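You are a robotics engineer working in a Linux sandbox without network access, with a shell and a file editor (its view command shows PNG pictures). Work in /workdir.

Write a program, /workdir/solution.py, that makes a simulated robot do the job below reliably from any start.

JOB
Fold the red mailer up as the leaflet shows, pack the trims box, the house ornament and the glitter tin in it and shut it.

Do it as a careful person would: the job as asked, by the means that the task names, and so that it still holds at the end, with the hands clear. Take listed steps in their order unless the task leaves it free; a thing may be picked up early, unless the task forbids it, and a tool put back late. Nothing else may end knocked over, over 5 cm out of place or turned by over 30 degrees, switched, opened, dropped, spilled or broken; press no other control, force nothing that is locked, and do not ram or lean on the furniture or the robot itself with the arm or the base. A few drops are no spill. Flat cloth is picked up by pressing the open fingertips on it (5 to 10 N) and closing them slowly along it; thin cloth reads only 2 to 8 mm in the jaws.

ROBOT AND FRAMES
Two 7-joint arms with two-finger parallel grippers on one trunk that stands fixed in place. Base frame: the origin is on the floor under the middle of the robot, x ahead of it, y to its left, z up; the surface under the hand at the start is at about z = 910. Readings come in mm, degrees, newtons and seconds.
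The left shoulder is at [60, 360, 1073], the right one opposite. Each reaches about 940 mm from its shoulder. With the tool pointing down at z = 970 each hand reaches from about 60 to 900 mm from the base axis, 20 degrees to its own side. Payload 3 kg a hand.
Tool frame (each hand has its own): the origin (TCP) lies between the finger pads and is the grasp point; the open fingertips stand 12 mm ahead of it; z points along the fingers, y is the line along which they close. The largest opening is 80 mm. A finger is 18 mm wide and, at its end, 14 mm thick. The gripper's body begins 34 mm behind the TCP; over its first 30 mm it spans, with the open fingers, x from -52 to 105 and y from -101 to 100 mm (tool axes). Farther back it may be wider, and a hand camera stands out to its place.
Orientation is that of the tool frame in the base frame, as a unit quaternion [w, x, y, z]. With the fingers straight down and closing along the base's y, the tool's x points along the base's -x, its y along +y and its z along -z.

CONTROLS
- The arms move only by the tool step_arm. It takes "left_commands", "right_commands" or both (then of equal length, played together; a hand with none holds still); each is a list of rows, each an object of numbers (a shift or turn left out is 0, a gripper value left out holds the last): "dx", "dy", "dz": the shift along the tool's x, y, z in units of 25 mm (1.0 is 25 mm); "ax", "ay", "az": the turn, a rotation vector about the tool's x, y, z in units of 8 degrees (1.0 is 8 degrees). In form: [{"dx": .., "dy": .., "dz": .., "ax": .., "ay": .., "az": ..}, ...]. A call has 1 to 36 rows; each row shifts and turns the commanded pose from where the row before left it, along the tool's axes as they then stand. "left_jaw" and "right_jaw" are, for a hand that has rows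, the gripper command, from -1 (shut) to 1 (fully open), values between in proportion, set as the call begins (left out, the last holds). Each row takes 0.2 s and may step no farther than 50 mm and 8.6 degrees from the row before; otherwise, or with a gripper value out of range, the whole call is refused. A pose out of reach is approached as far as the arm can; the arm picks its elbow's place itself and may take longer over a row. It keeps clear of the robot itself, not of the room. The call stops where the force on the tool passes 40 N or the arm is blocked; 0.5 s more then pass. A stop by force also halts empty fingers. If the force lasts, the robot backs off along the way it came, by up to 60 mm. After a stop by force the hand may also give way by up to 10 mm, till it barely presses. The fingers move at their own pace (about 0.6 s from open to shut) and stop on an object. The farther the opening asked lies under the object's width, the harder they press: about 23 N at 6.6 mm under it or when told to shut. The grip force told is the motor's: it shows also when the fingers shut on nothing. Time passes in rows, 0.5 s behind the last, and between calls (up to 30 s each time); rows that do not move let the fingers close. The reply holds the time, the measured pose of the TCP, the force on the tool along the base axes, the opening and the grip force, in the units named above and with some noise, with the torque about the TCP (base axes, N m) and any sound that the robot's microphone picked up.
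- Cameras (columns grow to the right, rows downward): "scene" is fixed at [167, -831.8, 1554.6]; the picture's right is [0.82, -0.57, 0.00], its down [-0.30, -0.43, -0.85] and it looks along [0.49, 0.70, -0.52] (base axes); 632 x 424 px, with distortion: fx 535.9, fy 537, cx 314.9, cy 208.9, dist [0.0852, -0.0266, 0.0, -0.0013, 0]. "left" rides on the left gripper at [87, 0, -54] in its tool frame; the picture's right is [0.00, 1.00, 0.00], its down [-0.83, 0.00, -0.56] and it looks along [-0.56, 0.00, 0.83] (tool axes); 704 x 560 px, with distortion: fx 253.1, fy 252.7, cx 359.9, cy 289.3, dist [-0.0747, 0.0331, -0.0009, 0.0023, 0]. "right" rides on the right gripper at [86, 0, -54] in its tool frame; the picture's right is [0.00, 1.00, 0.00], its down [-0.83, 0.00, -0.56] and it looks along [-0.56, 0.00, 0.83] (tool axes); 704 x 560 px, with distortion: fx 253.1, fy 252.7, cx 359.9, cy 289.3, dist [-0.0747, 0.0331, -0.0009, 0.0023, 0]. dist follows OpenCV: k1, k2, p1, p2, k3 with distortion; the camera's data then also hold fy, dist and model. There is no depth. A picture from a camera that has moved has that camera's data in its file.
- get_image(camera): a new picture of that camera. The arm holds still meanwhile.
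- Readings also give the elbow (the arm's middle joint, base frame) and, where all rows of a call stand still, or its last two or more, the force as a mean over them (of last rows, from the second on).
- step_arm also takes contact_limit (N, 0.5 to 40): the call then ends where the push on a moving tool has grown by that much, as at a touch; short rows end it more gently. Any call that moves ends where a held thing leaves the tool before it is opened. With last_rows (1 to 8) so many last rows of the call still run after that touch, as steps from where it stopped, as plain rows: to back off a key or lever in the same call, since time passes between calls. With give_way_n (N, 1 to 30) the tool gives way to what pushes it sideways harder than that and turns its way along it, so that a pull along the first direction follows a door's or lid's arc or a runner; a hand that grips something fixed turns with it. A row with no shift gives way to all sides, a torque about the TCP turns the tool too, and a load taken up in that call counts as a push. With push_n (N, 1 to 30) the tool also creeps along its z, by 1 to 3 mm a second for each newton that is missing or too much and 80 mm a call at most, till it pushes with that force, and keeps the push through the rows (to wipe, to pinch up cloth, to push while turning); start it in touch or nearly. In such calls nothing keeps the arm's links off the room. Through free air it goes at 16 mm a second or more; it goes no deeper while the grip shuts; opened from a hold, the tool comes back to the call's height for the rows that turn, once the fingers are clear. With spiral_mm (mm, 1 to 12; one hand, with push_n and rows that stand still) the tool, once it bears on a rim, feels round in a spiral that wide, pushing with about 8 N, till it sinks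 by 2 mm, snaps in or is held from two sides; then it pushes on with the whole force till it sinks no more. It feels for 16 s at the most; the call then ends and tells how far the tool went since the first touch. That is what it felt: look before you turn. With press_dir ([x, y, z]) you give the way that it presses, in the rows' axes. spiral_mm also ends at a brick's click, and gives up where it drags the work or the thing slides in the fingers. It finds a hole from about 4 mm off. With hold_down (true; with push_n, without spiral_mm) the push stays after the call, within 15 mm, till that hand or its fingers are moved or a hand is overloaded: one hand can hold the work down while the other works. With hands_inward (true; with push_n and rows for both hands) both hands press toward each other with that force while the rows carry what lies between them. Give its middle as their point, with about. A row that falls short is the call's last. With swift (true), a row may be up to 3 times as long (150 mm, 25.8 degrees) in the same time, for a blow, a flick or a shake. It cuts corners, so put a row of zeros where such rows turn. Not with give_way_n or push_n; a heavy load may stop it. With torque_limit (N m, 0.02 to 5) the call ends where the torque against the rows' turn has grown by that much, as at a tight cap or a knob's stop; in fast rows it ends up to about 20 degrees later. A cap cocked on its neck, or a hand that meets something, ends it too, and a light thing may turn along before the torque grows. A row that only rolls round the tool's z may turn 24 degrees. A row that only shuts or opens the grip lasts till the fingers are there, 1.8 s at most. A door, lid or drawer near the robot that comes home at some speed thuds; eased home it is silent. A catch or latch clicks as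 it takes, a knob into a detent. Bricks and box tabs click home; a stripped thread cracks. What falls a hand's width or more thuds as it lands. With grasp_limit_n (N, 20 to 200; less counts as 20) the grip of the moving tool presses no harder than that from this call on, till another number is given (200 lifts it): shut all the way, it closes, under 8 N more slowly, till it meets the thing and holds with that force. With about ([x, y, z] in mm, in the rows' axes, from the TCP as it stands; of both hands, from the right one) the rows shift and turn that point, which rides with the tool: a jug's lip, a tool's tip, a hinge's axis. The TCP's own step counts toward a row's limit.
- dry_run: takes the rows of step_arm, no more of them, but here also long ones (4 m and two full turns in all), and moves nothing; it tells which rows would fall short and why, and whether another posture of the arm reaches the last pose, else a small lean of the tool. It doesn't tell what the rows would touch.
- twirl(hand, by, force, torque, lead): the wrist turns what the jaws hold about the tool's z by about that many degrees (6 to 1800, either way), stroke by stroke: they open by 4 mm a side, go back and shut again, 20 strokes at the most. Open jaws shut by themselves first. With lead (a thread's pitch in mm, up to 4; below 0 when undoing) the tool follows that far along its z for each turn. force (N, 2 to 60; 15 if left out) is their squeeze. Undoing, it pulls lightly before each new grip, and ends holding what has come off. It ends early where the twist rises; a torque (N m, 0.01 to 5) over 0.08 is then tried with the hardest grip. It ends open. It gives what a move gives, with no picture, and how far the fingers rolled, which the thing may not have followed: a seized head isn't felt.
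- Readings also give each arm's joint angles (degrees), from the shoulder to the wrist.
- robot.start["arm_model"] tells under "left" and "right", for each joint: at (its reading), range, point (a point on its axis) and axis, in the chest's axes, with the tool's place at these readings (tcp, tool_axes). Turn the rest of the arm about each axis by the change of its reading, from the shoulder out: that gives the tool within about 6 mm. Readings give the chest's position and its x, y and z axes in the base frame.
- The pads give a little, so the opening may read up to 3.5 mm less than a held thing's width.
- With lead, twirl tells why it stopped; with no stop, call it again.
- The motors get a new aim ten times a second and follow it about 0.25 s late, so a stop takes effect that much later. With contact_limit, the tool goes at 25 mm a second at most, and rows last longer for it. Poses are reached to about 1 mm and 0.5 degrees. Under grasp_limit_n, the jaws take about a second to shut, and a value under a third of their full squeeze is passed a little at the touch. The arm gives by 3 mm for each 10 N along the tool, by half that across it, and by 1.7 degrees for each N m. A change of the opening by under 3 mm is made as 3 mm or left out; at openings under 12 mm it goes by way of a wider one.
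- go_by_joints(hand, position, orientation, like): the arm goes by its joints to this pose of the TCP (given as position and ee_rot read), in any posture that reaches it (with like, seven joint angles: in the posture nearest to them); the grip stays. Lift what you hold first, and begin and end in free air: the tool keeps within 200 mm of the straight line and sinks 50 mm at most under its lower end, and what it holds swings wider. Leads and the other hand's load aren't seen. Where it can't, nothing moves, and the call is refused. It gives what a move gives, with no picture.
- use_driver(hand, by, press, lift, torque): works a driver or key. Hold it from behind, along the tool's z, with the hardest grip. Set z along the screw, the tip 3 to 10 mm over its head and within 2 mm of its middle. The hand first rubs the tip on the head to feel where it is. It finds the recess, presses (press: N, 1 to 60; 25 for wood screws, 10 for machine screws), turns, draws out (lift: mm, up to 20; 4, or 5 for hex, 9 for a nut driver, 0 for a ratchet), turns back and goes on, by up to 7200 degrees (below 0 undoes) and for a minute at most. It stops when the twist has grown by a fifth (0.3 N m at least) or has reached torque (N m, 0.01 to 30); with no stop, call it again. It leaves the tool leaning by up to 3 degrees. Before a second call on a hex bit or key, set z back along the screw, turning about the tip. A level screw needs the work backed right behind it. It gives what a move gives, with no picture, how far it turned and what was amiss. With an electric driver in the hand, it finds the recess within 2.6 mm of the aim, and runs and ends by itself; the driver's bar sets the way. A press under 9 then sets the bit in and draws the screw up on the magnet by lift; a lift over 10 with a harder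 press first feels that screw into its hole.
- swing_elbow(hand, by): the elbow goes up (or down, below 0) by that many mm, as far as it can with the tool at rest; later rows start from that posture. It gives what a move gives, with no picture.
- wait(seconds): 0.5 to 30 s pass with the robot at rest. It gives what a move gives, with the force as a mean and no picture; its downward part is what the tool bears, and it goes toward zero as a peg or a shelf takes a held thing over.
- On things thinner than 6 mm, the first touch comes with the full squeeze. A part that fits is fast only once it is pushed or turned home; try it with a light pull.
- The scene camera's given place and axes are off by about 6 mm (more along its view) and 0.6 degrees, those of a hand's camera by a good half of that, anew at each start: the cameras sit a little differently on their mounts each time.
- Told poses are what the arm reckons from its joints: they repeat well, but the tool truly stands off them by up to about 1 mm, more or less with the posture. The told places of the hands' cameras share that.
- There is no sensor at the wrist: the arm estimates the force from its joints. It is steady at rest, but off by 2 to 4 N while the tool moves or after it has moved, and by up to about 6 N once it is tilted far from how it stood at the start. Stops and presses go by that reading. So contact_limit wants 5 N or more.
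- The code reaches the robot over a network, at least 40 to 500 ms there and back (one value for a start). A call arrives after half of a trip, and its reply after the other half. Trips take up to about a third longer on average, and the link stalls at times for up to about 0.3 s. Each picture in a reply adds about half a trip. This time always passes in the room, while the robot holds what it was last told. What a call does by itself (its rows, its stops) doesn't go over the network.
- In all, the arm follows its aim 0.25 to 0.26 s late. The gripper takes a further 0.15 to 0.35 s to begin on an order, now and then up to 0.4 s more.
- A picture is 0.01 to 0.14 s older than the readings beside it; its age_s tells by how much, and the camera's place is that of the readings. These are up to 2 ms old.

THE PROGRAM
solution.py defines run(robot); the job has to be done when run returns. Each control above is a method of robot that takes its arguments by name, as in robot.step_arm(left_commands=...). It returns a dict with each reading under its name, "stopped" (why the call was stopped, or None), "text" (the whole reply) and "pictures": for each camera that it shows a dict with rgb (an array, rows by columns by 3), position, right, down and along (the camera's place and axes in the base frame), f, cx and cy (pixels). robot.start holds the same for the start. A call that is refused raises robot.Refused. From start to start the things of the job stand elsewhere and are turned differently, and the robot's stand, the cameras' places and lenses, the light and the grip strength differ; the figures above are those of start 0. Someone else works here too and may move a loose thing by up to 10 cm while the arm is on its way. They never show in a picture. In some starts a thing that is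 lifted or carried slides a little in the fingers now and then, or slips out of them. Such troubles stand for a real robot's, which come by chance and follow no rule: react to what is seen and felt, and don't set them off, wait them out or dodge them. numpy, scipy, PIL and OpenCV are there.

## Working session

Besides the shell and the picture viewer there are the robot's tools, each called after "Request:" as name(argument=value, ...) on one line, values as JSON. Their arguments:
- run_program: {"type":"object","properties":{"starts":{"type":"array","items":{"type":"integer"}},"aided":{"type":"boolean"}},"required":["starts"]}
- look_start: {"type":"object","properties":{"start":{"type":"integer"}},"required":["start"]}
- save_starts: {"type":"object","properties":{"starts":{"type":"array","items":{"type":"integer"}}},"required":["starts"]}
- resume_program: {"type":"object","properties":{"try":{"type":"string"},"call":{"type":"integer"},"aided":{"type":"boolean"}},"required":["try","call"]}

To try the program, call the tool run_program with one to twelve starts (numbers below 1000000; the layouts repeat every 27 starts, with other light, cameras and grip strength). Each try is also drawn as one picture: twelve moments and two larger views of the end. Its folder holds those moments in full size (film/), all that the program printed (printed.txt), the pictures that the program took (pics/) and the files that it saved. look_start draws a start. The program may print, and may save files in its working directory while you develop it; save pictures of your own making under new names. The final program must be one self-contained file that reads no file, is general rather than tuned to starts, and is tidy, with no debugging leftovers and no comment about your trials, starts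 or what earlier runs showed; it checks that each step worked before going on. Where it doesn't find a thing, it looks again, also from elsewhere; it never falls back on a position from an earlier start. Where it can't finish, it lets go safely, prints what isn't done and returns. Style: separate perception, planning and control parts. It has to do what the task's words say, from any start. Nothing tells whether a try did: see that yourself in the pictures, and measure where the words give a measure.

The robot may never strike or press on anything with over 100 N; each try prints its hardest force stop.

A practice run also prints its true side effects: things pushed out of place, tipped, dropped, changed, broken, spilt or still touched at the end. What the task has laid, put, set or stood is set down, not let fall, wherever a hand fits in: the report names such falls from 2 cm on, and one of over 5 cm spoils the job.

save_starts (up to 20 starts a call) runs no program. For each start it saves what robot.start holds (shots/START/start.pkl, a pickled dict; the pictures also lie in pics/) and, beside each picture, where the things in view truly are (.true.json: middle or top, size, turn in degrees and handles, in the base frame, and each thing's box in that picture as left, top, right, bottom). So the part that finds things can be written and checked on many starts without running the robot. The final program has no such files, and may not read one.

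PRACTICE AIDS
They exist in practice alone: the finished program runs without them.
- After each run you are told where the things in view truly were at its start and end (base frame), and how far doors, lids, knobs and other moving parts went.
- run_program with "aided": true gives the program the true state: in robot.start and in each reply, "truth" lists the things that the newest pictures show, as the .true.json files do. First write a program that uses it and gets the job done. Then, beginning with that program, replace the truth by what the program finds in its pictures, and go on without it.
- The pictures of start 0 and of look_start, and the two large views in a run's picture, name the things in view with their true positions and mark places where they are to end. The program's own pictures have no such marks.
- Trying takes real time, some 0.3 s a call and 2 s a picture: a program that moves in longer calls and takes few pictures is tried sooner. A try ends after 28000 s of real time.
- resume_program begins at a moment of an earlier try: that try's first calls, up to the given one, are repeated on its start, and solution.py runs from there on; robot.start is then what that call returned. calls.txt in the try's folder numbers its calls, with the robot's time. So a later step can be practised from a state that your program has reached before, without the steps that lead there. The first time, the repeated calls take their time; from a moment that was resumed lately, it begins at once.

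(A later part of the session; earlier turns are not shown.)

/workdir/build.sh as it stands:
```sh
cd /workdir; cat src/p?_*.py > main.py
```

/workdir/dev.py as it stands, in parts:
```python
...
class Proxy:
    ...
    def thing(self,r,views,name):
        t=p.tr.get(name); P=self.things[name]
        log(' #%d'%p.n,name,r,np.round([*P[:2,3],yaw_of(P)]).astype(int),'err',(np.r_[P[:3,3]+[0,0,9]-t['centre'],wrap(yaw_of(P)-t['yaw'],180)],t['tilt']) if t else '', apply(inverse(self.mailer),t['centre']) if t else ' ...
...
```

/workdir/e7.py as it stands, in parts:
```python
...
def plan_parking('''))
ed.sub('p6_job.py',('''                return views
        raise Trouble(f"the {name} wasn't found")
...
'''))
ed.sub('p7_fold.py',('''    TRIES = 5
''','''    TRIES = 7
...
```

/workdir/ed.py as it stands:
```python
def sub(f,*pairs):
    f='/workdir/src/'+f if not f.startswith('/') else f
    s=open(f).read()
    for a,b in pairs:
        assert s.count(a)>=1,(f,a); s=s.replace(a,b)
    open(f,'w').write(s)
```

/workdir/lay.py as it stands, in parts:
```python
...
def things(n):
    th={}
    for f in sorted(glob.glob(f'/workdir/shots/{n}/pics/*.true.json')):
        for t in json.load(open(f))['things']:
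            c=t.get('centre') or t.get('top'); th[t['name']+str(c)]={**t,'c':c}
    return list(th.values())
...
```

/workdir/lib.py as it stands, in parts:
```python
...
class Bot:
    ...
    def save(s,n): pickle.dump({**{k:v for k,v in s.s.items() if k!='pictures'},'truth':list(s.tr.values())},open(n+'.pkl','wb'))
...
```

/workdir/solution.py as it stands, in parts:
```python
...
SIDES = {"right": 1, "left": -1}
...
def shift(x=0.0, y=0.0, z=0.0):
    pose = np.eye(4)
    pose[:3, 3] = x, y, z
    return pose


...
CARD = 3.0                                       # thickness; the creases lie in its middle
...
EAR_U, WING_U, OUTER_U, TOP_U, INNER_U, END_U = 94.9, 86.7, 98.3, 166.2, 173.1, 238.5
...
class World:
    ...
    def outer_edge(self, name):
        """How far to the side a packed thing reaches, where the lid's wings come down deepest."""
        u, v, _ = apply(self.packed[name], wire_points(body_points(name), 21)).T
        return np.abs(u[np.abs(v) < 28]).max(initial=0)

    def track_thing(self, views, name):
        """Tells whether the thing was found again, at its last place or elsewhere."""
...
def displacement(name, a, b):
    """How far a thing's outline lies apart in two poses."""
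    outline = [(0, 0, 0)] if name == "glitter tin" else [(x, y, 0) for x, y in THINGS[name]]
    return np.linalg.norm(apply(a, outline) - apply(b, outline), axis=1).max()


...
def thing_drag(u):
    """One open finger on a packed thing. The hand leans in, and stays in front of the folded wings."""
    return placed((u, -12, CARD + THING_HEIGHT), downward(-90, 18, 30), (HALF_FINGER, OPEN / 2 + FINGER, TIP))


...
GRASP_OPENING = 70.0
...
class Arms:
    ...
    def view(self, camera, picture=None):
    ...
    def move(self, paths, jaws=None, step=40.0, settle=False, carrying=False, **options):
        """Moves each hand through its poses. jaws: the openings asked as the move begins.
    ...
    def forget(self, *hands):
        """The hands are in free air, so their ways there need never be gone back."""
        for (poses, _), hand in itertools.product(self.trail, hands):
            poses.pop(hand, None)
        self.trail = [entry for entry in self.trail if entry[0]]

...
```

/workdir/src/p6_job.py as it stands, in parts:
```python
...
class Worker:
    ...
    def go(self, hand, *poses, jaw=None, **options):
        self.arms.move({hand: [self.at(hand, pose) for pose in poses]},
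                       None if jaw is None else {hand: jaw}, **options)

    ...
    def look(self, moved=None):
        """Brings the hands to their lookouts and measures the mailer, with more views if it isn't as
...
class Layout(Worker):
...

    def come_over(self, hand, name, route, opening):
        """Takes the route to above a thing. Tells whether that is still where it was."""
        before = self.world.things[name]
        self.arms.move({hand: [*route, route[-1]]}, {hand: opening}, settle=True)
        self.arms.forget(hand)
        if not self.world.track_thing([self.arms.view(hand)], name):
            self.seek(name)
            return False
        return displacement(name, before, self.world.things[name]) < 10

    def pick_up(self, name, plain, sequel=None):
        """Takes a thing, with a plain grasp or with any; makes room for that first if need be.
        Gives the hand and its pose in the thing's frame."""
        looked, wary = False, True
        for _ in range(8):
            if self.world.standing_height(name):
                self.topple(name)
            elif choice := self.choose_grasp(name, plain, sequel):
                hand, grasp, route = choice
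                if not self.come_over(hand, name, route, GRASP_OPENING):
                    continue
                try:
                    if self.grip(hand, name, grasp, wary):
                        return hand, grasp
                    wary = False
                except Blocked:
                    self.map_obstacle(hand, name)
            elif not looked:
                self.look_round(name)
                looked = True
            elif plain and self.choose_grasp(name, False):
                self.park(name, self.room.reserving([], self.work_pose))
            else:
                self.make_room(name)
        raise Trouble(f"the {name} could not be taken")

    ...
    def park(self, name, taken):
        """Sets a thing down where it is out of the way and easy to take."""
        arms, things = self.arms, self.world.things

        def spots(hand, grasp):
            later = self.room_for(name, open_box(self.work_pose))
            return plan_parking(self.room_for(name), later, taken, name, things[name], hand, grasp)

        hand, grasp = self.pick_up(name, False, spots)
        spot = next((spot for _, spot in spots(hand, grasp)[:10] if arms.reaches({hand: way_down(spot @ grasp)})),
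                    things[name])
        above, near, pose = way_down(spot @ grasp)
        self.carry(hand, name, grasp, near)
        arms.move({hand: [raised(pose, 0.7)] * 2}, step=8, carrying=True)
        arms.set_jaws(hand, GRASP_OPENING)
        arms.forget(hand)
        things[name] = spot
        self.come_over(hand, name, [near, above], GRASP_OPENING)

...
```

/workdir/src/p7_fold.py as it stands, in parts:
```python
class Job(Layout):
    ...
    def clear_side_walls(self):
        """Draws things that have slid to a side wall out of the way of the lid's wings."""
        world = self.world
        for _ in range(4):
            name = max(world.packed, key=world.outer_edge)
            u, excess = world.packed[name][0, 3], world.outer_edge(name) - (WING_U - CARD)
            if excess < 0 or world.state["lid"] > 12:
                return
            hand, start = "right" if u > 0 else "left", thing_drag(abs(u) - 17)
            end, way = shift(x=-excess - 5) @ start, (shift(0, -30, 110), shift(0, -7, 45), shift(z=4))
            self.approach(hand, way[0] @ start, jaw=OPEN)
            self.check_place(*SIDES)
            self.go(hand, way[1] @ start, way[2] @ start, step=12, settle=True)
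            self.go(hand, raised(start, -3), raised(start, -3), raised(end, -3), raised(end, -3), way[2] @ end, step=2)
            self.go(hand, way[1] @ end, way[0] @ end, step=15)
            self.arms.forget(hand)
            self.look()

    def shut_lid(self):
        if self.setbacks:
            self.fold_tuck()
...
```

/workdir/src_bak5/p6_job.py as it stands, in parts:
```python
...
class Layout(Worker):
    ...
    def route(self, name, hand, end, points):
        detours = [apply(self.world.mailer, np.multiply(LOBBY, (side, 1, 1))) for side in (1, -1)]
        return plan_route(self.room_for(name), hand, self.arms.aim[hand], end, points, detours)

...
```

```bash
cd /workdir && cat src/p3_things.py; sed -n 1,110p runs/158_start142/calls.txt | cut -c1-150
```

```text
def top_colours(name, x, y):
    """How a thing that lies on the dark counter looks from above, at these places on it."""
    white = (225, 225, 225)
    if name == "trims box":
        layers = [(True, (55, 105, 65)), ((y > -10) & (np.abs(x) < (32 - y) * 0.345), white),
                  ((np.abs(x) < 19) & (np.abs(y + 24.5) < 4), (105, 145, 115))]
    elif name == "house ornament":
        column, row = np.abs(np.abs(x) - 13.7) < 7, np.abs(wrap(y - 3, 28.3)) < 7
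        layers = [(True, (70, 70, 75)), (column | row, (125, 125, 125)), (column & row, white),
                  ((np.abs(x) < 5.5) & (y < -12), (150, 55, 60)),
                  ((np.abs(x) < 5.5) & (np.abs(y - 8) < 5.5), (215, 185, 100))]
    else:
        radius, angle = np.hypot(x, y), np.abs(wrap(bearing(x, y), 60))
        out, aside = radius * cos(angle), radius * sin(angle)
        twigs = (aside < 4) & ((np.abs(out - aside - 9) < 1) | (np.abs(out - aside - 13) < 0.7))
        layers = [(True, (55, 85, 160)), ((radius < 18) & ((aside < 0.9) | twigs), white)]
    colours = np.full((*x.shape, 3), 50, np.float32)
    for where, colour in layers:
        colours[where & (depth_in(THINGS[name], x, y) > 0)] = colour
    return colours


def depth_in(outline, x, y):
    """How far places lie inside a convex, counter-clockwise outline."""
    outline = np.array(outline, float)
    sides = np.roll(outline, -1, 0) - outline
    sides /= np.linalg.norm(sides, axis=1, keepdims=True)
    return np.min([dx * (y - b) - dy * (x - a) for (a, b), (dx, dy) in zip(outline, sides)], 0)


def features(rgb):
    """Brightness and, weighted more, two colour differences."""
    return (rgb @ np.array([[0.33, 1.5, -0.5], [0.33, -1.5, -0.5], [0.33, 0, 1]])).astype(np.float32)


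def detail(view, points, state):
    """How many pixels of the view a square mm of a level face at the points fills."""
    to_eye = view.pose(state)[:3, 3] - points
    return view.focal.prod() * np.maximum(to_eye[..., 2], 0) / np.linalg.norm(to_eye, axis=-1) ** 3


def in_sight(view, points, state):
    """Which points neither the robot nor the mailer hides."""
    eye = view.pose(state)[:3, 3]
    clear = RIMS.depths(panel_poses(state), eye, points - eye) > 1
    return clear & (sample(view.shown, view.project(points, state)) > 0.99)


def search_things(views, state, names, grid, z):
    """Looks for the things' tops at that height. Gives the likeliest poses of each thing's foot."""
    points, blend, weights = grid.points(z), 0, 1e-9
    for view in views:
        pixels = view.project(points, state)
        weight = (sample(view.shown, pixels) * detail(view, points, state) ** 2)[..., None]
        blend, weights = blend + weight * sample(view.rgb, pixels), weights + weight
    seen = cv2.GaussianBlur(features(blend / weights), (0, 0), 2 / grid.cell)
    patch = Grid((-16 * grid.cell, 17 * grid.cell), (-16 * grid.cell, 17 * grid.cell), grid.cell)
    found = {}
    for name in names:
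        yaws, scores = np.arange(0, 60 if name == "glitter tin" else 360, 12), []
        for yaw in yaws:
            x, y, _ = np.moveaxis(apply(turn("z", -yaw), patch.points(0)), -1, 0)
            pattern = cv2.GaussianBlur(features(top_colours(name, x, y)), (0, 0), 2 / grid.cell)
            mask = np.float32(depth_in(THINGS[name], x, y) > -7)
            pattern = (pattern - pattern[mask > 0].mean(0)) * mask[..., None]
            sums, squares = (cv2.filter2D(image, -1, mask) for image in (seen, seen ** 2))
            spread = np.sqrt(np.maximum(squares - sums ** 2 / mask.sum(), 0).sum(-1) + 100 * mask.sum())
            match = sum(cv2.filter2D(seen[..., k], -1, pattern[..., k]) for k in range(3))
            scores.append(match / spread / np.linalg.norm(pattern))
        best = np.max(scores, 0)
        peaks = np.argwhere(best == ndimage.maximum_filter(best, int(30 / grid.cell)))
        peaks = peaks[np.argsort(-best[tuple(peaks.T)])[:3]]
        found[name] = [flat_pose(*grid.place(peak), z - THING_HEIGHT,
                                 yaws[np.argmax([score[tuple(peak)] for score in scores])]) for peak in peaks]
    return found


def fit_thing(views, state, name, pose, spread=(10, 10, 0, 0, 0, 15)):
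    """Fits a thing's pose to the views, as freely as the spread (three shifts, three turns) says.
    Gives the pose and how well its top matches, from 0 to 1."""
    grid = Grid((-42, 42.1), (-42, 42.1), 0.5)
    inside = depth_in(THINGS[name], grid.x, grid.y)[::3, ::3] > 2
    points = grid.points(THING_HEIGHT)[::3, ::3][inside]
    pattern = cv2.GaussianBlur(features(top_colours(name, grid.x, grid.y)), (0, 0), 2.4)[::3, ::3][inside]

    def standard(values, use):
        """Without the even slope that glare adds, and of unit spread."""
        ramps = points[use] / 20
        values = values - ramps @ np.linalg.lstsq(ramps, values, rcond=None)[0]
        return values.ravel() / np.sqrt((values ** 2).sum(1).mean() + 25)

    def moved(change):
        values = [change.get(k, 0.0) for k in range(6)]
        return pose @ make_pose(values[:3], Rotation.from_rotvec(values[3:], True).as_matrix())

    def pairs(change):
        for view, use in usable:
            pixels = view.project(apply(moved(change), points[use]), state)
            yield standard(features(sample(view.rgb, pixels)), use), standard(pattern[use], use)

    def misses(change):
        return np.concatenate([seen - wanted for seen, wanted in pairs(change)])

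    usable = [(view, in_sight(view, apply(pose, points), state)) for view in views]
    usable = [(view, use) for view, use in usable if use.mean() > 0.5]
    sharpness = [detail(view, pose[:3, 3], state) * use.mean() ** 4 for view, use in usable]
    usable = [pair for pair, sharp in zip(usable, sharpness) if sharp > max(sharpness) / 3]
    if not usable:
        return pose, 0.0
    spread = {k: value for k, value in enumerate(spread) if value}
    change = prior = dict.fromkeys(spread, 0.0)
    for _ in range(9):
        change, _ = solve(misses, change, prior, spread, 1.5, nudge=0.4)
    return moved(change), max(np.corrcoef(*pair)[0, 1] for pair in pairs(change))


def body_points(name):
    return np.array([(x, y, z) for x, y in THINGS[name] for z in (0, THING_HEIGHT)], float)


def rests(name):
    """The poses in which a fallen thing can lie over the origin: face down, or on an edge along x."""
    outline = np.array(THINGS[name], float)
    yield turn("y", 180, (0, 0, THING_HEIGHT / 2))
    for a, b in list(zip(outline, np.roll(outline, -1, 0)))[:1 if name == "glitter tin" else 3]:
        pose = turn("x", 90) @ turn("z", -bearing(*(b - a)))
        points = apply(pose, body_points(name))
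        yield shift(*-(points.min(0) + points.max(0) * (1, 1, 0)) / (2, 2, 1)) @ pose


def colour_mask(view, name):
    """The pixels that may show a thing from any side: patches of its colour, with what is printed on them."""
    r, g, b = cv2.split(view.rgb)
    white = (view.rgb.min(-1) > 1.7 * np.median(view.rgb.min(-1)[view.red < 0.5])) & (view.red < 0.5)
    tint = {"trims box": (g - np.maximum(r, b)) / (g + 12), "glitter tin": (b - np.maximum(r, g)) / (b + 12)}
    mask = np.uint8((tint[name] > 0.16 if name in tint else white) * view.shown)
    mask = cv2.morphologyEx(mask, cv2.MORPH_CLOSE, np.ones((5, 5)))
    for outline in cv2.findContours(mask, cv2.RETR_EXTERNAL, cv2.CHAIN_APPROX_SIMPLE)[0] if name in tint else ():
        cv2.fillConvexPoly(mask, cv2.convexHull(outline), 1)
    return mask * np.uint8(view.shown)


def search_fallen(views, state, name, ways):
    """Looks for a thing by its colour and its silhouettes alone, as it rests in one of these ways. Gives
    how well they match, from 0 to 1, the level pose under it and how it rests on that."""
    z = state["z"]
    masks, body = [colour_mask(view, name) for view in views], body_points(name)

    def match(place, rest):
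        scores = []
        for view, mask in zip(views, masks):
            pixels = view.project(apply(flat_pose(*place[:2], z, place[2]) @ rest, body), state)
            if sample(view.shown, pixels).mean() > 0.8:
                corner = np.maximum(pixels.min(0).astype(int) - 8, 0)
                window = tuple(map(slice, corner[::-1], pixels.max(0).astype(int)[::-1] + 9))
                inside = cv2.fillConvexPoly(np.zeros_like(mask[window]),
                                            cv2.convexHull(np.int32((pixels - corner) * 8)), 1, shift=3)
                near = cv2.dilate(inside, np.ones((11, 11)))
                union = (inside * view.shown[window] + (near - inside) * mask[window]).sum()
                scores.append((inside & mask[window]).sum() / union)
        return sum(scores) / (len(scores) + 0.1)

    guesses = []
    for view, mask in zip(views, masks):
        _, _, blobs, middles = cv2.connectedComponentsWithStats(mask)
        eye, rays = view.pose(state)[:3, 3], view.rays(middles[1:], state)
        for area, ray in zip(blobs[1:, cv2.CC_STAT_AREA], rays):
            distance = (z + 20 - eye[2]) / min(ray[2], -0.01)
            if distance < 700 and 500 < area * distance ** 2 / view.focal.prod() < 9000:
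                guesses += [((*(eye + ray * distance)[:2], yaw), rest) for yaw in range(0, 360, 30) for rest in ways]
    best = (0.0, None, None)
    for place, rest in sorted(guesses, key=lambda guess: -match(*guess))[:12]:
        for step in (12, 8, 6, 4, 3, 2, 1.5, 1):
            place = max((place + step * np.array(way) for way in itertools.product((0, -1, 1), repeat=3)),
                        key=lambda option: match(option, rest))
        best = max(best, (match(place, rest), flat_pose(*place[:2], z, place[2]), rest), key=lambda fit: fit[0])
    return best


def bare_counter(view, state):
    """Which pixels have the colour of the counter round the mailer, which of these aren't inside a
    rough patch, as a dark thing's are, and which are smooth."""
    ring = apply(mailer_pose(state), [(280 * cos(a), 70 + 260 * sin(a), 0) for a in range(0, 360, 3)])
    ring = view.project(ring, state)
    colours = sample(view.rgb, ring)[sample(view.shown, ring) > 0.99]
    if len(colours) < 15:
        return np.zeros((3, *view.shown.shape), np.float32)
    level = colours.mean(1)
    relative = (view.rgb + 10) / (np.median(colours[level <= np.percentile(level, 70)], 0) + 10)
    plain = (relative.max(-1) < 1.9) & (np.ptp(relative, axis=-1) < 0.22 * relative.mean(-1))
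    shade = np.log(relative.mean(-1))
    rough = np.abs(cv2.GaussianBlur(shade, (0, 0), 0.8) - cv2.GaussianBlur(shade, (0, 0), 3))
    rough = cv2.GaussianBlur(rough, (0, 0), 3)
    patches = cv2.erode(cv2.dilate(np.uint8(rough > 0.04), np.ones((7, 7))), np.ones((19, 19))) > 0
    return np.float32([plain, plain & ~patches, plain & (rough < 0.02)]) * view.shown


def find_counter_edge(views, state):
    """The counter's front edge as (x at y = 0, x per y), or None. Seen from over the counter it is
    a long line of change, with bare counter behind it, that keeps its place from view to view."""
    grid = Grid((200, 760), (-400, 520), 2.0)
    slopes = np.arange(-0.06, 0.061, 0.003)
    lines, seen, bare = 0, 1, 0
    for view in views:
        pixels = grid.pixels(view, state["z"], state)
        colours = np.log(cv2.GaussianBlur(sample(view.rgb, pixels), (7, 1), 0) + 15)
        change = np.minimum(np.linalg.norm(np.gradient(colours, axis=0), axis=-1), 0.2)
        blank = cv2.dilate(sample(view.red, pixels), np.ones((9, 9))) > 0.5
        plain = sample(bare_counter(view, state)[0], pixels)
        shown = (sample(view.shown, pixels) > 0.99) & ~blank
        seen, bare = seen + shown.sum(1), bare + (plain * shown).sum(1)
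        change *= np.roll(cv2.blur(plain, (1, 9)), -8, 0) * (shown & (grid.x < view.pose(state)[0, 3] - 10))
        change *= np.minimum(detail(view, grid.points(state["z"]), state), 0.5)
        shears = [np.array([[1, 0, 0], [k, 1, k * grid.corner[1] / grid.cell]]) for k in slopes]
        sums = np.array([cv2.warpAffine(change, shear, change.shape[::-1],
                                        flags=cv2.WARP_INVERSE_MAP + cv2.INTER_LINEAR).sum(1) for shear in shears])
        lines = lines + np.sqrt(np.maximum(sums - ndimage.median_filter(sums, (1, 15)), 0) + 0.5) - np.sqrt(0.5)
    bare, seen = (np.roll(ndimage.uniform_filter1d(1.0 * counts, 61), -34) for counts in (bare, seen))
    lines *= (bare / seen) ** 2
    k, row = np.unravel_index(lines[:, 2:-2].argmax(), lines[:, 2:-2].shape)
    peak = lines[k, row:row + 5]
    if peak.max() < 1:
        return None
    return grid.corner[0] + grid.cell * np.average(row + np.arange(5), weights=peak ** 2), slopes[k]


MAP = Grid((300, 1204), (-700, 700), 4.0)
LEVELS = np.array([3, 12, 24, 40, 60, 85, 110, 150, 200, 260])


def carve_heights(views, state):
    """How high something may stand on each cell of the MAP: all that no view sees through to bare
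    counter."""
    grid = Grid((302, 1200), (-698, 700), 2 * MAP.cell)
    points = np.array([grid.points(state["z"] + level) for level in LEVELS])
    open_ground, free = np.zeros(grid.x.shape, bool), np.zeros(points.shape[:-1], bool)
    for view in views:
        plain, even, smooth = bare_counter(view, state)
        pixels = view.project(points, state)
        open_ground |= sample(cv2.erode(even, np.ones((3, 3))), pixels[0]) > 0.99
        free |= sample(smooth, pixels) > 0.99
        free[LEVELS > 100] |= sample(cv2.erode(plain, np.ones((7, 7))), pixels[LEVELS > 100]) > 0.99
    open_ground |= ndimage.binary_dilation(grid.cover(blank_outlines(mailer_pose(state))))
    heights = np.concatenate([[0], LEVELS[1:], [500]])[np.cumprod(~free, 0).sum(0)]
    return np.where(ndimage.binary_dilation(~open_ground), heights, 0.0).repeat(2, 0).repeat(2, 1)


def slope_heights(views, state, place):
    """The same where a printed face, such as the leaflet's, leans back behind a place. Two views
    show such a face alike only if it is taken to lie where it does."""
    greys = [np.log(view.rgb.mean(-1) + 20) for view in views]
    prints = [(cv2.GaussianBlur(grey, (0, 0), 1.5) - cv2.GaussianBlur(grey, (0, 0), 6)) * view.shown
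              for grey, view in zip(greys, views)]

    def likeness(y, height, face, pool):
        foot, skew, lean = face
        points = np.stack([foot + skew * (y - place[1]) + lean * height, y, state["z"] + height], -1)
        a, b = (sample(image, view.project(points, state)) for image, view in zip(prints, views))
        return pool(a * b) / np.sqrt((pool(a * a) + 1e-3) * (pool(b * b) + 1e-3))

    patch = np.meshgrid(place[1] + np.arange(-120, 121, 6), np.arange(10, 151, 5.0))
    face, steps = np.array([place[0] + 110, 0, 0.6]), np.array([7, 0.08, 0.16])
    for counts in ((13, 3, 2), (2, 2, 2), (2, 2, 2), (2, 2, 2)):
        options = face + steps * list(itertools.product(*(range(-count, count + 1) for count in counts)))
        face, steps = max(options, key=lambda option: likeness(*patch, option, np.mean)), steps / 2
    behind = MAP.x - face[0] - face[1] * (MAP.y - place[1])
    heights = np.maximum(behind, 0) / max(face[2], 0.1)
    alike = likeness(MAP.y, heights, face, partial(ndimage.gaussian_filter, sigma=24 / MAP.cell)) > 0.6
    return np.where(alike & (behind > -20) & (likeness(*patch, face, np.mean) > 0.6), heights + 10, 500)
1 0.3 s dry_run
2 4.2 s step_arm
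3 4.3 s get_image
4 4.4 s get_image
5 4.6 s dry_run
6 8.1 s step_arm
7 8.2 s get_image
8 8.3 s get_image
9 8.4 s dry_run
10 13.0 s step_arm
11 13.1 s get_image
12 13.2 s get_image
13 13.3 s get_image
14 15.3 s dry_run
15 19.1 s step_arm
16 19.1 s get_image
17 19.3 s dry_run
18 21.6 s step_arm
19 21.6 s get_image
20 28.6 s dry_run
21 32.4 s step_arm
22 32.6 s dry_run
23 32.6 s dry_run
24 37.2 s step_arm
25 37.2 s get_image
26 39.9 s step_arm
27 40.0 s dry_run
28 41.9 s step_arm
29 42.0 s get_image
30 44.5 s step_arm
31 44.6 s dry_run
32 50.7 s step_arm
33 50.8 s get_image
34 52.2 s step_arm
35 52.3 s dry_run
36 54.2 s step_arm
37 54.2 s get_image
38 57.5 s step_arm
39 57.6 s dry_run
40 57.7 s dry_run
41 63.9 s step_arm
42 63.9 s get_image
43 66.5 s step_arm
44 66.6 s dry_run
45 68.7 s step_arm
46 68.8 s get_image
47 71.3 s step_arm
48 71.3 s dry_run
49 77.5 s step_arm
50 77.5 s get_image
51 78.9 s step_arm
52 79.0 s dry_run
53 80.8 s step_arm
54 80.8 s get_image
55 84.2 s step_arm
56 84.4 s dry_run
57 84.4 s dry_run
58 90.6 s step_arm
59 90.6 s get_image
60 93.2 s step_arm
61 93.3 s dry_run
62 95.4 s step_arm
63 95.5 s get_image
64 97.9 s step_arm
65 98.0 s dry_run
66 104.2 s step_arm
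67 104.2 s get_image
68 105.6 s step_arm
69 105.7 s dry_run
70 107.6 s step_arm
71 107.7 s get_image
72 111.3 s step_arm
73 111.5 s dry_run
74 111.6 s dry_run
75 117.7 s step_arm
76 117.8 s get_image
77 120.5 s step_arm
78 120.5 s dry_run
79 122.7 s step_arm
80 122.8 s get_image
81 125.6 s step_arm
82 125.6 s dry_run
83 131.8 s step_arm
84 131.8 s get_image
85 133.2 s step_arm
86 133.3 s dry_run
87 135.1 s step_arm
88 135.1 s get_image
89 138.6 s step_arm
90 138.8 s dry_run
91 138.8 s dry_run
92 145.0 s step_arm
93 145.0 s get_image
94 148.0 s step_arm
95 148.1 s dry_run
96 150.2 s step_arm
97 150.3 s get_image
98 152.9 s step_arm
99 153.0 s dry_run
100 159.1 s step_arm
101 159.2 s get_image
102 160.6 s step_arm
103 160.7 s dry_run
104 162.4 s step_arm
105 162.5 s get_image
106 166.6 s step_arm
107 166.7 s dry_run
108 166.8 s dry_run
109 172.9 s step_arm
110 173.0 s get_image
```

```bash
cd /workdir && cat src/p3_world.py; ls runs/158_start142/pics | head -50 | tr '\n' ' '; ls runs/158_start142; cat vw.py
```

```text
class World:
    """What is known of the mailer, the things and the cameras' mounts."""

    MOUNT_SPREAD = {key: size * (1.7 if camera == "scene" else 1) for camera, keys in MOUNT_KEYS.items()
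                    for key, size in zip(keys, (3.5, 3.5, 4.5, 0.35, 0.35, 0.35))}

    def __init__(self, z):
        self.state = {**dict.fromkeys([*CREASES, *self.MOUNT_SPREAD, "x", "y", "yaw"], 0.0), "z": z}
        self.things = {}                         # name: the pose of its foot
        self.rests = {}                          # name: how it rests on that, if it isn't face up
        self.packed = {}                         # name: that pose in the mailer's frame
        self.locked = set()                      # creases that can't move any more

    @property
    def mailer(self):
        return mailer_pose(self.state)

    def expect(self, pose):
        self.accept({**self.state, "x": pose[0, 3], "y": pose[1, 3], "yaw": yaw_of(pose)})

    def calibrate(self, views, freedom=1.0):
        """Fits the cameras' mounts together with the flat blank. Tells whether all agrees."""
        spread = {key: size * freedom for key, size in self.MOUNT_SPREAD.items()}
        self.state, share = fit_mailer(views, self.state, {"x": 20, "y": 20, "yaw": 5, **spread})
        return share > 0.7

    def accept(self, state):
        self.state = state
        self.things.update({name: self.mailer @ pose for name, pose in self.packed.items()})

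    def track(self, views, moved, suspects):
        """The mailer's state and the share of its rims found. moved: crease: the angle it should now
        have; suspects: the creases that may stand at any angle."""
        fits = []
        for prior in ({**self.state, **moved}, self.state)[:1 + bool(moved)]:
            fits.append(self._measure_folds(views, *self.locate(views, prior, moved), suspects))
            if fits[-1][1] > 0.78:
                break
        return max(fits, key=lambda fit: fit[1])

    def locate(self, views, prior, moved=()):
        """The mailer's state, near the prior one or shifted, and the share of its rims found."""
        fit = self._fit(views, prior, moved)
        if fit[1] < 0.75:
            overlap, state = Overlap(views), prior
            for step, count in ((24, 11), (8, 5)):
                offsets = np.array(sorted(np.arange(-5, 6) * step, key=abs)[:count])
                state = overlap.scan(state, x=state["x"] + offsets, y=state["y"] + offsets)
                state = overlap.scan(state, yaw=state["yaw"] + offsets / 4)
            other = self._fit(views, state, moved)
            if other[1] > fit[1] + 0.05:
                return other
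        return fit

    def _fit(self, views, prior, moved):
        spread = {name: 8 if name in moved else 2 for name in CREASES if name not in self.locked}
        return fit_mailer(views, prior, {"x": 8, "y": 8, "yaw": 4, **spread})

    def _measure_folds(self, views, state, share, suspects):
        """Tries every angle for the creases whose panels don't clearly show where the state has them."""
        overlap, angles, changed = Overlap(views), np.arange(-15.0, 127, 3), []
        expected, found = rim_support(views, state)
        for name in suspects:
            if name in self.locked or found @ BEYOND[name] > 0.65 * expected @ BEYOND[name] + 2:
                continue
            options = [{**state, name: angle} for angle in (state[name], *angles)]
            supports = [rim_support(views, option) for option in options]
            scores = np.array([np.dot((-0.45, 1), support).sum() + overlap(option) / 10
                               for support, option in zip(supports, options)])
            best = scores.argmax()
            if scores[best] > scores[0] + 3.5 and supports[best][1] @ BEYOND[name] > 4:
                state, (expected, found) = options[best], supports[best]
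                changed.append(name)
        return self._fit(views, state, changed) if changed else (state, share)

    def find_things(self, views, names, height=0.0):
        """Searches the counter for things. Gives the names of those that were not found."""
        grid, z = Grid((350, 1020), (-600, 600), 3.0), self.state["z"] + height + THING_HEIGHT
        missing = []
        for name, guesses in search_things(views, self.state, names, grid, z).items():
            pose, match = max((fit_thing(views, self.state, name, guess) for guess in guesses), key=lambda fit: fit[1])
            if match > GOOD_MATCH[name]:
                self.things[name] = pose
                self.rests.pop(name, None)
            else:
                missing.append(name)
        return missing

    def find_fallen(self, views, name, ways=None):
        """Tells whether a thing that doesn't show its top was found. ways: how it may rest, if that is known."""
        match, pose, rest = search_fallen(views, self.state, name, ways or list(rests(name)))
        if match > 0.62:
            self.things[name], self.rests[name] = pose, rest
        return match > 0.62

    def standing_height(self, name):
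        """How high a thing is that has come to stand on an edge; 0 if it lies flat."""
        height = apply(self.rests.get(name, np.eye(4)), body_points(name))[:, 2].max()
        return height * (height > 2 * THING_HEIGHT)

    def track_packed(self, views):
        """Follows the things in the box, which slide about when that is jolted."""
        for name, last in self.packed.items():
            guesses = [self.mailer @ shift(u, v) @ last for u in (0, -7, 7, -14, 14) for v in (0, -8, 8)]
            pose, match = max((fit_thing(views, self.state, name, guess) for guess in guesses), key=lambda fit: fit[1])
            if match > 0.84 and name not in self.rests:
                self.things[name], self.packed[name] = pose, inverse(self.mailer) @ pose

    def outer_edge(self, name):
        """How far to the side a packed thing reaches, where the lid's wings come down deepest."""
        u, v, _ = apply(self.packed[name], wire_points(body_points(name), 21)).T
        return np.abs(u[np.abs(v) < 28]).max(initial=0)

    def track_thing(self, views, name):
        """Tells whether the thing was found again, at its last place or elsewhere."""
        if name in self.rests:
            return self.find_fallen(views, name, [self.rests[name]])
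        pose, match = fit_thing(views, self.state, name, self.things[name])
        if match > GOOD_MATCH[name] - 0.25 * (displacement(name, pose, self.things[name]) < 9):
            self.things[name] = pose
            return True
        return not self.find_things(views, [name])


def displacement(name, a, b):
    """How far a thing's outline lies apart in two poses."""
    outline = [(0, 0, 0)] if name == "glitter tin" else [(x, y, 0) for x, y in THINGS[name]]
    return np.linalg.norm(apply(a, outline) - apply(b, outline), axis=1).max()


GOOD_MATCH = {"trims box": 0.82, "house ornament": 0.82, "glitter tin": 0.66}
000_left.json 000_left.png 000_right.json 000_right.png 000_scene.json 000_scene.png 003_right.json 003_right.png 004_left.json 004_left.png 008_right.json 008_right.png 009_left.json 009_left.png 012_right.json 012_right.png 013_left.json 013_left.png 015_scene.json 015_scene.png 019_right.json 019_right.png 022_right.json 022_right.png 030_right.json 030_right.png 034_right.json 034_right.png 040_right.json 040_right.png 044_right.json 044_right.png 051_right.json 051_right.png 055_right.json 055_right.png 061_right.json 061_right.png 065_right.json 065_right.png 072_right.json 072_right.png 076_right.json 076_right.png 082_right.json 082_right.png 086_right.json 086_right.png 093_right.json 093_right.png calls.txt
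film
film.png
pics
printed.txt
solution.py
"""vw.views(run) -> {call: (View, state, things, truth)} from a dev run"""
import pickle,glob,numpy as np
from PIL import Image
from main import *
def records(run):
    f=open(f'/workdir/runs/{run}/views.pkl','rb'); R=[]
    while True:
        try: R.append(pickle.load(f))
        except EOFError: break
    P=sorted(glob.glob(f'/workdir/runs/{run}/pics/*.png'),key=lambda p:(int(p.split('/')[-1].split('_')[0]),p))[-len(R):]
    return {r[0]:(r,p) for r,p in zip(R,P)}
def view(rec):
    (n,c,pic,rd,st,th,tr),p=rec
    class Rb: start=rd
    return Arms(Rb).view(c,{**pic,'rgb':np.array(Image.open(p).convert('RGB'))}),st,th,tr
```

```bash
cd /workdir && python3 -c "
from PIL import Image
d='runs/158_start142/pics/'
ims=[Image.open(d+n+'_right.png').convert('RGB') for n in ('030','034','040','044')]
W=Image.new('RGB',(1408,1120))
for i,im in enumerate(ims): W.paste(im,(704*(i%2),560*(i//2)))
W.save('m142.png')"
```

```text
(no output)
```

View /workdir/m142.png

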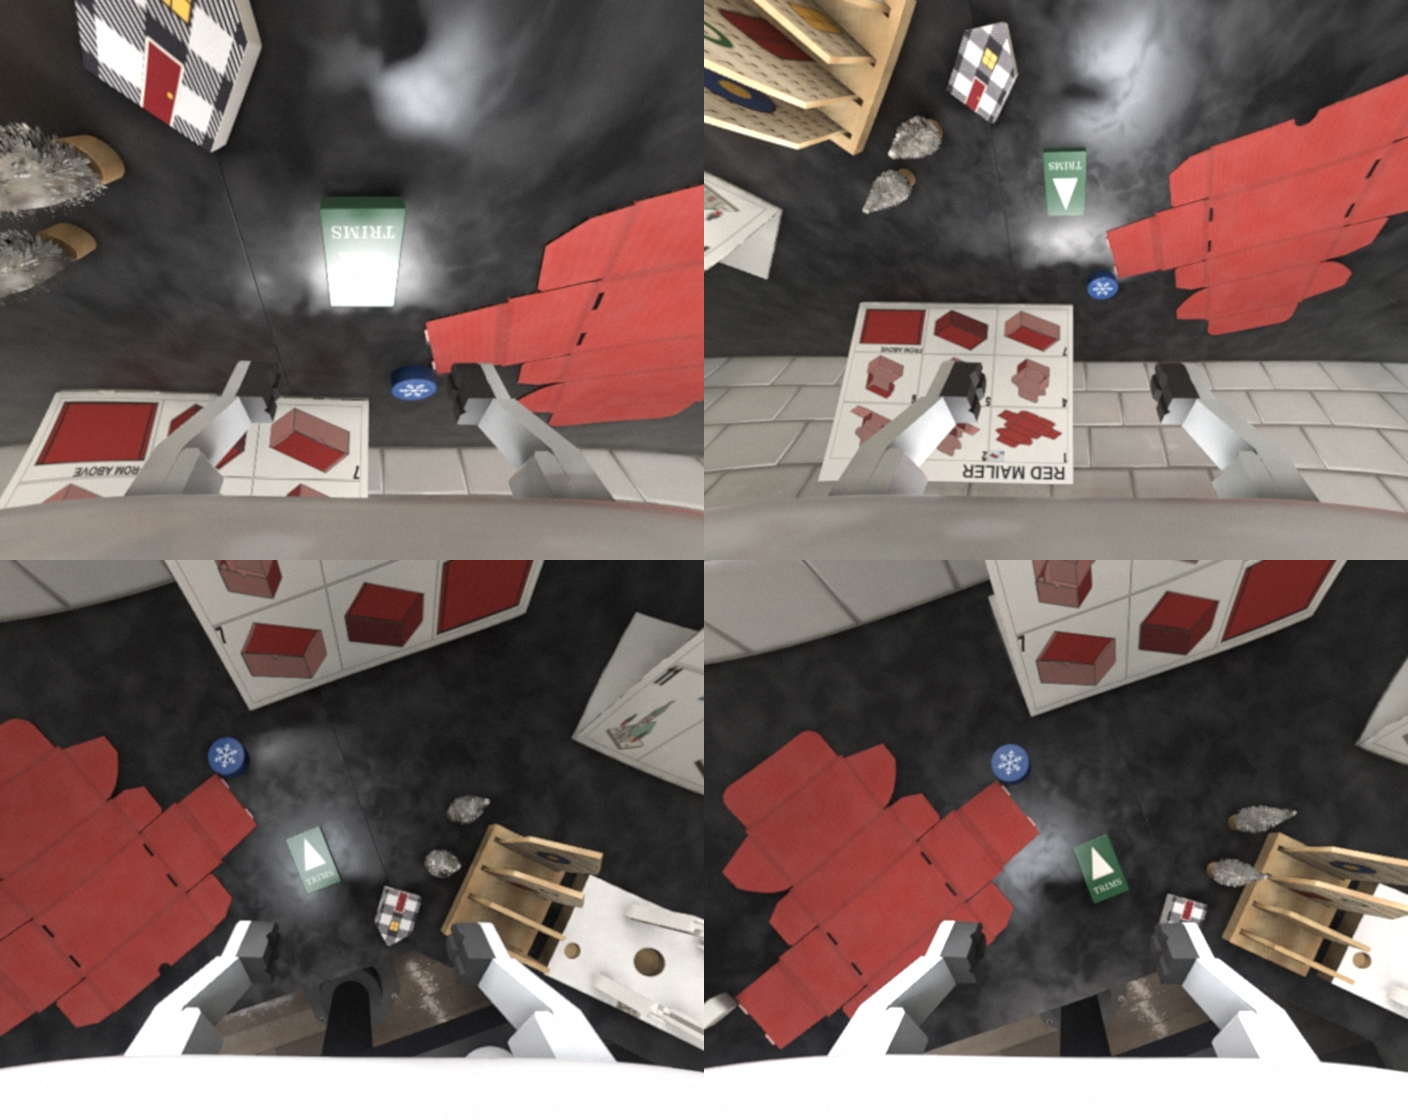

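```bash
cd /workdir && cat ed.py && python3 - <<'EOF'
import ed
ed.sub('p6_job.py',
('''    def come_over(self, hand, name, route, opening):
        """Takes the route to above a thing. Tells whether that is still where it was."""
        before = self.world.things[name]
        self.arms.move({hand: [*route, route[-1]]}, {hand: opening}, settle=True)
        self.arms.forget(hand)
        if not self.world.track_thing([self.arms.view(hand)], name):
''','''    def come_over(self, hand, name, route, dazzled=False):
        """Takes the route to above a thing. Tells whether that is still where it was. dazzled: glare
        hides it from there, and views from elsewhere have just shown it in its place."""
        before = self.world.things[name]
        self.arms.move({hand: [*route, route[-1]]}, {hand: GRASP_OPENING}, settle=True)
        self.arms.forget(hand)
        if not self.world.track_thing([self.arms.view(hand)], name) and not dazzled:
'''),
('''        looked, wary = False, True
        for _ in range(8):
''','''        looked, dazzled, wary = False, False, True
        for _ in range(8):
            place = self.world.things[name]
'''),
('''                if not self.come_over(hand, name, route, GRASP_OPENING):
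                    continue
''','''                if not self.come_over(hand, name, route, dazzled):
                    dazzled = displacement(name, place, self.world.things[name]) < 10
                    continue
'''),
('self.come_over(hand, name, [near, above], GRASP_OPENING)','self.come_over(hand, name, [near, above])'))
ed.sub('p7_fold.py',
('''            u, excess = world.packed[name][0, 3], world.outer_edge(name) - (WING_U - CARD)
''','''            last, excess = world.packed[name], world.outer_edge(name) - (WING_U - CARD)
'''),
('''            hand, start = "right" if u > 0 else "left", thing_drag(abs(u) - 17)
''','''            hand, start = "right" if last[0, 3] > 0 else "left", thing_drag(abs(last[0, 3]) - 17)
'''),
('''            self.go(hand, way[1] @ end, way[0] @ end, step=15)
            self.arms.forget(hand)
            self.look()
''','''            self.go(hand, way[1] @ end, way[0] @ end, step=15)
            self.arms.forget(hand)
            self.look()
            if world.packed[name] is last:       # it lies under another thing and can't be measured
                world.packed[name] = shift(x=-SIDES[hand] * (excess + 5)) @ last
'''))
EOF
grep -n "^SIDES" src/*.py; grep -n "come_over" src/*.py dev.py; bash build.sh; cp wrapper_solution.py solution.py; cat solution.py
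```

```text
def sub(f,*pairs):
    f='/workdir/src/'+f if not f.startswith('/') else f
    s=open(f).read()
    for a,b in pairs:
        assert s.count(a)>=1,(f,a); s=s.replace(a,b)
    open(f,'w').write(s)
src/p1_model.py:17:SIDES = {"right": 1, "left": -1}
src/p6_job.py:249:    def come_over(self, hand, name, route, dazzled=False):
src/p6_job.py:270:                if not self.come_over(hand, name, route, dazzled):
src/p6_job.py:379:        self.come_over(hand, name, [near, above])
import sys; sys.path.insert(0,'/workdir')
import dev
def run(robot): dev.start(robot)
```

Request:
run_program(starts=[142,147,154,155,156,157,158,159,160,161,162,163], aided=true)

```text
start 142: the program ran to its end; ended at 1036 s after 706 calls; force stops 0; side effects: none; picture: runs/159_start142/film.png
truly, at the start (base frame, mm): red mailer middle [662.0, 98.0, 911.0], turned -70.0 degrees; trims box middle [624.0, -204.0, 919.0], turned -88.0 degrees; red mailer inside top [666.0, 100.0, 913.0], turned -70.0 degrees; house ornament middle [511.0, -281.0, 919.0], turned 54.0 degrees; glitter tin middle [800.0, -138.0, 919.0], turned -178.0 degrees; snowy tree middle [565.0, -357.0, 957.0], turned -90.0 degrees; snowy tree middle [618.0, -410.0, 957.0], turned -90.0 degrees; red mailer left wall top middle [605.0, 258.0, 911.0], turned to 0.0 degrees (shut 90.0, open 0.0); red mailer left outer wall middle [617.0, 223.0, 911.0], turned to -0.0 degrees (shut 90.0, open 0.0); red mailer left inner wall middle [592.0, 293.0, 911.0], turned to 0.0 degrees (shut 90.0, open 0.0); red door gable middle [502.0, -450.0, 975.0], turned -135.0 degrees; red mailer left front ear middle [540.0, 181.0, 911.0], turned to -0.0 degrees (shut 90.0, open 0.0); window wall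 middle [472.0, -420.0, 949.0], turned -135.0 degrees; window wall middle [442.0, -390.0, 949.0], turned -135.0 degrees; blue window gable middle [531.0, -480.0, 975.0], turned -135.0 degrees; red mailer left back ear middle [703.0, 240.0, 911.0], turned to 0.0 degrees (shut 90.0, open 0.0)
truly, at the end (base frame, mm): red mailer right wall top middle [565.0, -5.0, 980.0], turned to 89.8 degrees (shut 90.0, open 0.0); red mailer left wall top middle [565.0, 185.0, 980.0], turned to 89.5 degrees (shut 90.0, open 0.0); red mailer right lid wing middle [566.0, 3.0, 953.0], turned to 90.1 degrees (shut 90.0, open 0.0); red mailer left lid wing middle [566.0, 176.0, 953.0], turned to 90.9 degrees (shut 90.0, open 0.0); red mailer right outer wall middle [565.0, -9.0, 946.0], turned to 89.6 degrees (shut 90.0, open 0.0); red mailer left outer wall middle [565.0, 188.0, 946.0], turned to 89.6 degrees (shut 90.0, open 0.0); red mailer right inner wall middle [565.0, -2.0, 946.0], turned to 89.6 degrees (shut 90.0, open 0.0); red mailer left inner wall middle [565.0, 181.0, 946.0], turned to 89.9 degrees (shut 90.0, open 0.0); red mailer lid middle [565.0, 90.0, 978.0], turned to 90.7 degrees (shut 90.0, open 0.0); red mailer front wall middle [510.0, 90.0, 945.0], turned to 89.2 degrees (shut 90.0, open 0.0); red mailer tuck flap middle [513.0, 90.0, 946.0], turned to 89.0 degrees (shut 90.0, open 0.0); dishwasher tablet middle [620.0, 360.0, 917.0], turned -66.0 degrees; dishwasher tablet middle [635.0, 420.0, 917.0], turned -78.0 degrees; dishwasher program dial middle [453.0, 315.0, 797.0], turned to 0.0 degrees (shut 0.0, open 240.0); dishwasher tablet middle [620.0, 480.0, 917.0], turned -90.0 degrees; dishwasher start button middle [462.0, 32.0, 791.0], slid to -0.0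 (shut 0.0, open 2.0)
truly, parts that move: red mailer left wall top turns from 90 (shut) to 0 (open) degrees: 0 at the start, 0 to 99.3 on the way, 89.5 at the end; red mailer left outer wall turns from 90 (shut) to 0 (open) degrees: -0 at the start, -0.1 to 90.4 on the way, 89.6 at the end; red mailer left inner wall turns from 90 (shut) to 0 (open) degrees: 0 at the start, 0 to 108.3 on the way, 89.9 at the end; red mailer left front ear turns from 90 (shut) to 0 (open) degrees: -0 at the start, -27.9 to 127.5 on the way, 89.5 at the end; red mailer left back ear turns from 90 (shut) to 0 (open) degrees: 0 at the start, -24.6 to 139 on the way, 89.5 at the end; red mailer right front ear turns from 90 (shut) to 0 (open) degrees: -0 at the start, -27.9 to 123.6 on the way, 89.5 at the end; red mailer right outer wall turns from 90 (shut) to 0 (open) degrees: -0 at the start, -2.1 to 90.4 on the way, 89.6 at the end; red mailer right wall top turns from 90 (shut) to 0 (open) degrees: 0 at the start, -0.3 to 98.1 on the way, 89.8 at the end

start 147: the program ran to its end; ended at 1625 s after 982 calls; force stops 0; side effects: none; picture: runs/159_start147/film.png
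truly, at the start (base frame, mm): red mailer middle [625.0, 159.0, 911.0], turned -101.0 degrees; trims box middle [663.0, -142.0, 919.0], turned 14.0 degrees; red mailer inside top [629.0, 158.0, 913.0], turned -101.0 degrees; house ornament middle [536.0, -158.0, 919.0], turned -80.0 degrees; glitter tin middle [818.0, -93.0, 919.0], turned 151.0 degrees; red door gable middle [502.0, -350.0, 975.0], turned -135.0 degrees; snowy tree middle [565.0, -257.0, 957.0], turned -90.0 degrees; window wall middle [442.0, -290.0, 949.0], turned -135.0 degrees; window wall middle [472.0, -320.0, 949.0], turned -135.0 degrees; blue window gable middle [531.0, -380.0, 975.0], turned -135.0 degrees; snowy tree middle [618.0, -310.0, 957.0], turned -90.0 degrees; red mailer left front ear middle [564.0, 292.0, 911.0], turned to -0.0 degrees (shut 90.0, open 0.0); wall holder middle [487.0, -335.0, 919.0], turned -135.0 degrees; red mailer left outer wall middle [651.0, 289.0, 911.0], turned to -0.0 degrees (shut 90.0, open 0.0); red mailer left wall top middle [659.0, 325.0, 911.0], turned to 0.0 degrees (shut 90.0, open 0.0); red mailer left inner wall middle [666.0, 361.0, 911.0], turned to 0.0 degrees (shut 90.0, open 0.0)
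truly, at the end (base frame, mm): red mailer left wall top middle [561.0, 196.0, 979.0], turned to 93.8 degrees (shut 90.0, open 0.0); red mailer right wall top middle [560.0, 6.0, 980.0], turned to 89.5 degrees (shut 90.0, open 0.0); red mailer left front ear middle [531.0, 197.0, 944.0], turned to 89.5 degrees (shut 90.0, open 0.0); red mailer right front ear middle [530.0, 6.0, 944.0], turned to 89.5 degrees (shut 90.0, open 0.0); red mailer left lid wing middle [563.0, 187.0, 953.0], turned to 92.0 degrees (shut 90.0, open 0.0); red mailer right lid wing middle [562.0, 15.0, 953.0], turned to 90.8 degrees (shut 90.0, open 0.0); red mailer left outer wall middle [561.0, 200.0, 946.0], turned to 89.6 degrees (shut 90.0, open 0.0); red mailer right outer wall middle [560.0, 3.0, 946.0], turned to 89.6 degrees (shut 90.0, open 0.0); red mailer left inner wall middle [561.0, 193.0, 946.0], turned to 85.6 degrees (shut 90.0, open 0.0); red mailer right inner wall middle [560.0, 10.0, 946.0], turned to 89.9 degrees (shut 90.0, open 0.0); red mailer lid middle [561.0, 101.0, 978.0], turned to 90.9 degrees (shut 90.0, open 0.0); red mailer front wall middle [506.0, 102.0, 945.0], turned to 89.2 degrees (shut 90.0, open 0.0); red mailer tuck flap middle [509.0, 102.0, 945.0], turned to 88.8 degrees (shut 90.0, open 0.0); window wall middle [442.0, -290.0, 949.0], turned -135.0 degrees; snowy tree middle [565.0, -257.0, 957.0], turned -90.0 degrees; window wall middle [472.0, -320.0, 949.0], turned -135.0 degrees
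truly, parts that move: red mailer left front ear turns from 90 (shut) to 0 (open) degrees: -0 at the start, -27.9 to 128.2 on the way, 89.5 at the end; red mailer left outer wall turns from 90 (shut) to 0 (open) degrees: -0 at the start, -0.4 to 90.4 on the way, 89.6 at the end; red mailer left wall top turns from 90 (shut) to 0 (open) degrees: 0 at the start, 0 to 99.4 on the way, 93.8 at the end; red mailer left inner wall turns from 90 (shut) to 0 (open) degrees: 0 at the start, 0 to 99.8 on the way, 85.6 at the end; red mailer right wall top turns from 90 (shut) to 0 (open) degrees: 0 at the start, -0.5 to 98.8 on the way, 89.5 at the end; red mailer right outer wall turns from 90 (shut) to 0 (open) degrees: -0 at the start, -0.6 to 90.4 on the way, 89.6 at the end; red mailer right inner wall turns from 90 (shut) to 0 (open) degrees: 0 at the start, 0 to 102.5 on the way, 89.9 at the end; red mailer right back ear turns from 90 (shut) to 0 (open) degrees: 0 at the start, -21.9 to 130.8 on the way, 89.5 at the end
Trying to raise the front wall: a move of the right hand is out of reach.
Trying to pack the house ornament: a move of the right hand is out of reach.
Trying to pack the house ornament: a move of the right hand is out of reach.
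Trying to pack the house ornament: a move of the right hand is out of reach.

start 154: the program ran to its end; ended at 1005 s after 683 calls; force stops 0; side effects: none; picture: runs/159_start154/film.png
truly, at the start (base frame, mm): red mailer middle [689.0, 215.0, 911.0], turned -141.0 degrees; trims box middle [748.0, -203.0, 919.0], turned -134.0 degrees; red mailer inside top [691.0, 212.0, 913.0], turned -141.0 degrees; house ornament middle [573.0, -214.0, 919.0], turned -128.0 degrees; glitter tin middle [601.0, -102.0, 919.0], turned -153.0 degrees; snowy tree middle [565.0, -307.0, 957.0], turned -90.0 degrees; snowy tree middle [618.0, -360.0, 957.0], turned -90.0 degrees; red mailer right front ear middle [542.0, 208.0, 911.0], turned to -0.0 degrees (shut 90.0, open 0.0); red door gable middle [502.0, -400.0, 975.0], turned -135.0 degrees; red mailer right outer wall middle [586.0, 132.0, 911.0], turned to -0.0 degrees (shut 90.0, open 0.0); red mailer front wall middle [634.0, 284.0, 911.0], turned to 0.0 degrees (shut 90.0, open 0.0); blue window gable middle [531.0, -430.0, 975.0], turned -135.0 degrees; red mailer right wall top middle [557.0, 109.0, 911.0], turned to 0.0 degrees (shut 90.0, open 0.0); window wall middle [472.0, -370.0, 949.0], turned -135.0 degrees; window wall middle [442.0, -340.0, 949.0], turned -135.0 degrees; red mailer right inner wall middle [528.0, 86.0, 911.0], turned to 0.0 degrees (shut 90.0, open 0.0)
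truly, at the end (base frame, mm): red mailer middle [561.0, 97.0, 911.0], turned -90.0 degrees; red mailer right wall top middle [561.0, 1.0, 980.0], turned to 87.7 degrees (shut 90.0, open 0.0); red mailer left wall top middle [561.0, 192.0, 980.0], turned to 88.7 degrees (shut 90.0, open 0.0); red mailer right lid wing middle [562.0, 10.0, 952.0], turned to 90.6 degrees (shut 90.0, open 0.0); red mailer right outer wall middle [561.0, -2.0, 946.0], turned to 89.6 degrees (shut 90.0, open 0.0); red mailer left lid wing middle [563.0, 183.0, 952.0], turned to 90.1 degrees (shut 90.0, open 0.0); red mailer right inner wall middle [561.0, 5.0, 946.0], turned to 91.7 degrees (shut 90.0, open 0.0); red mailer left outer wall middle [561.0, 195.0, 946.0], turned to 89.6 degrees (shut 90.0, open 0.0); red mailer left inner wall middle [561.0, 188.0, 946.0], turned to 90.7 degrees (shut 90.0, open 0.0); red mailer lid middle [561.0, 97.0, 977.0], turned to 91.4 degrees (shut 90.0, open 0.0); red mailer front wall middle [506.0, 97.0, 945.0], turned to 89.3 degrees (shut 90.0, open 0.0); red mailer tuck flap middle [509.0, 97.0, 944.0], turned to 88.2 degrees (shut 90.0, open 0.0); dishwasher tablet middle [620.0, 410.0, 917.0], turned -66.0 degrees; window wall middle [442.0, -340.0, 949.0], turned -135.0 degrees; snowy tree middle [565.0, -307.0, 957.0], turned -90.0 degrees; dishwasher tablet middle [635.0, 470.0, 917.0], turned -78.0 degrees
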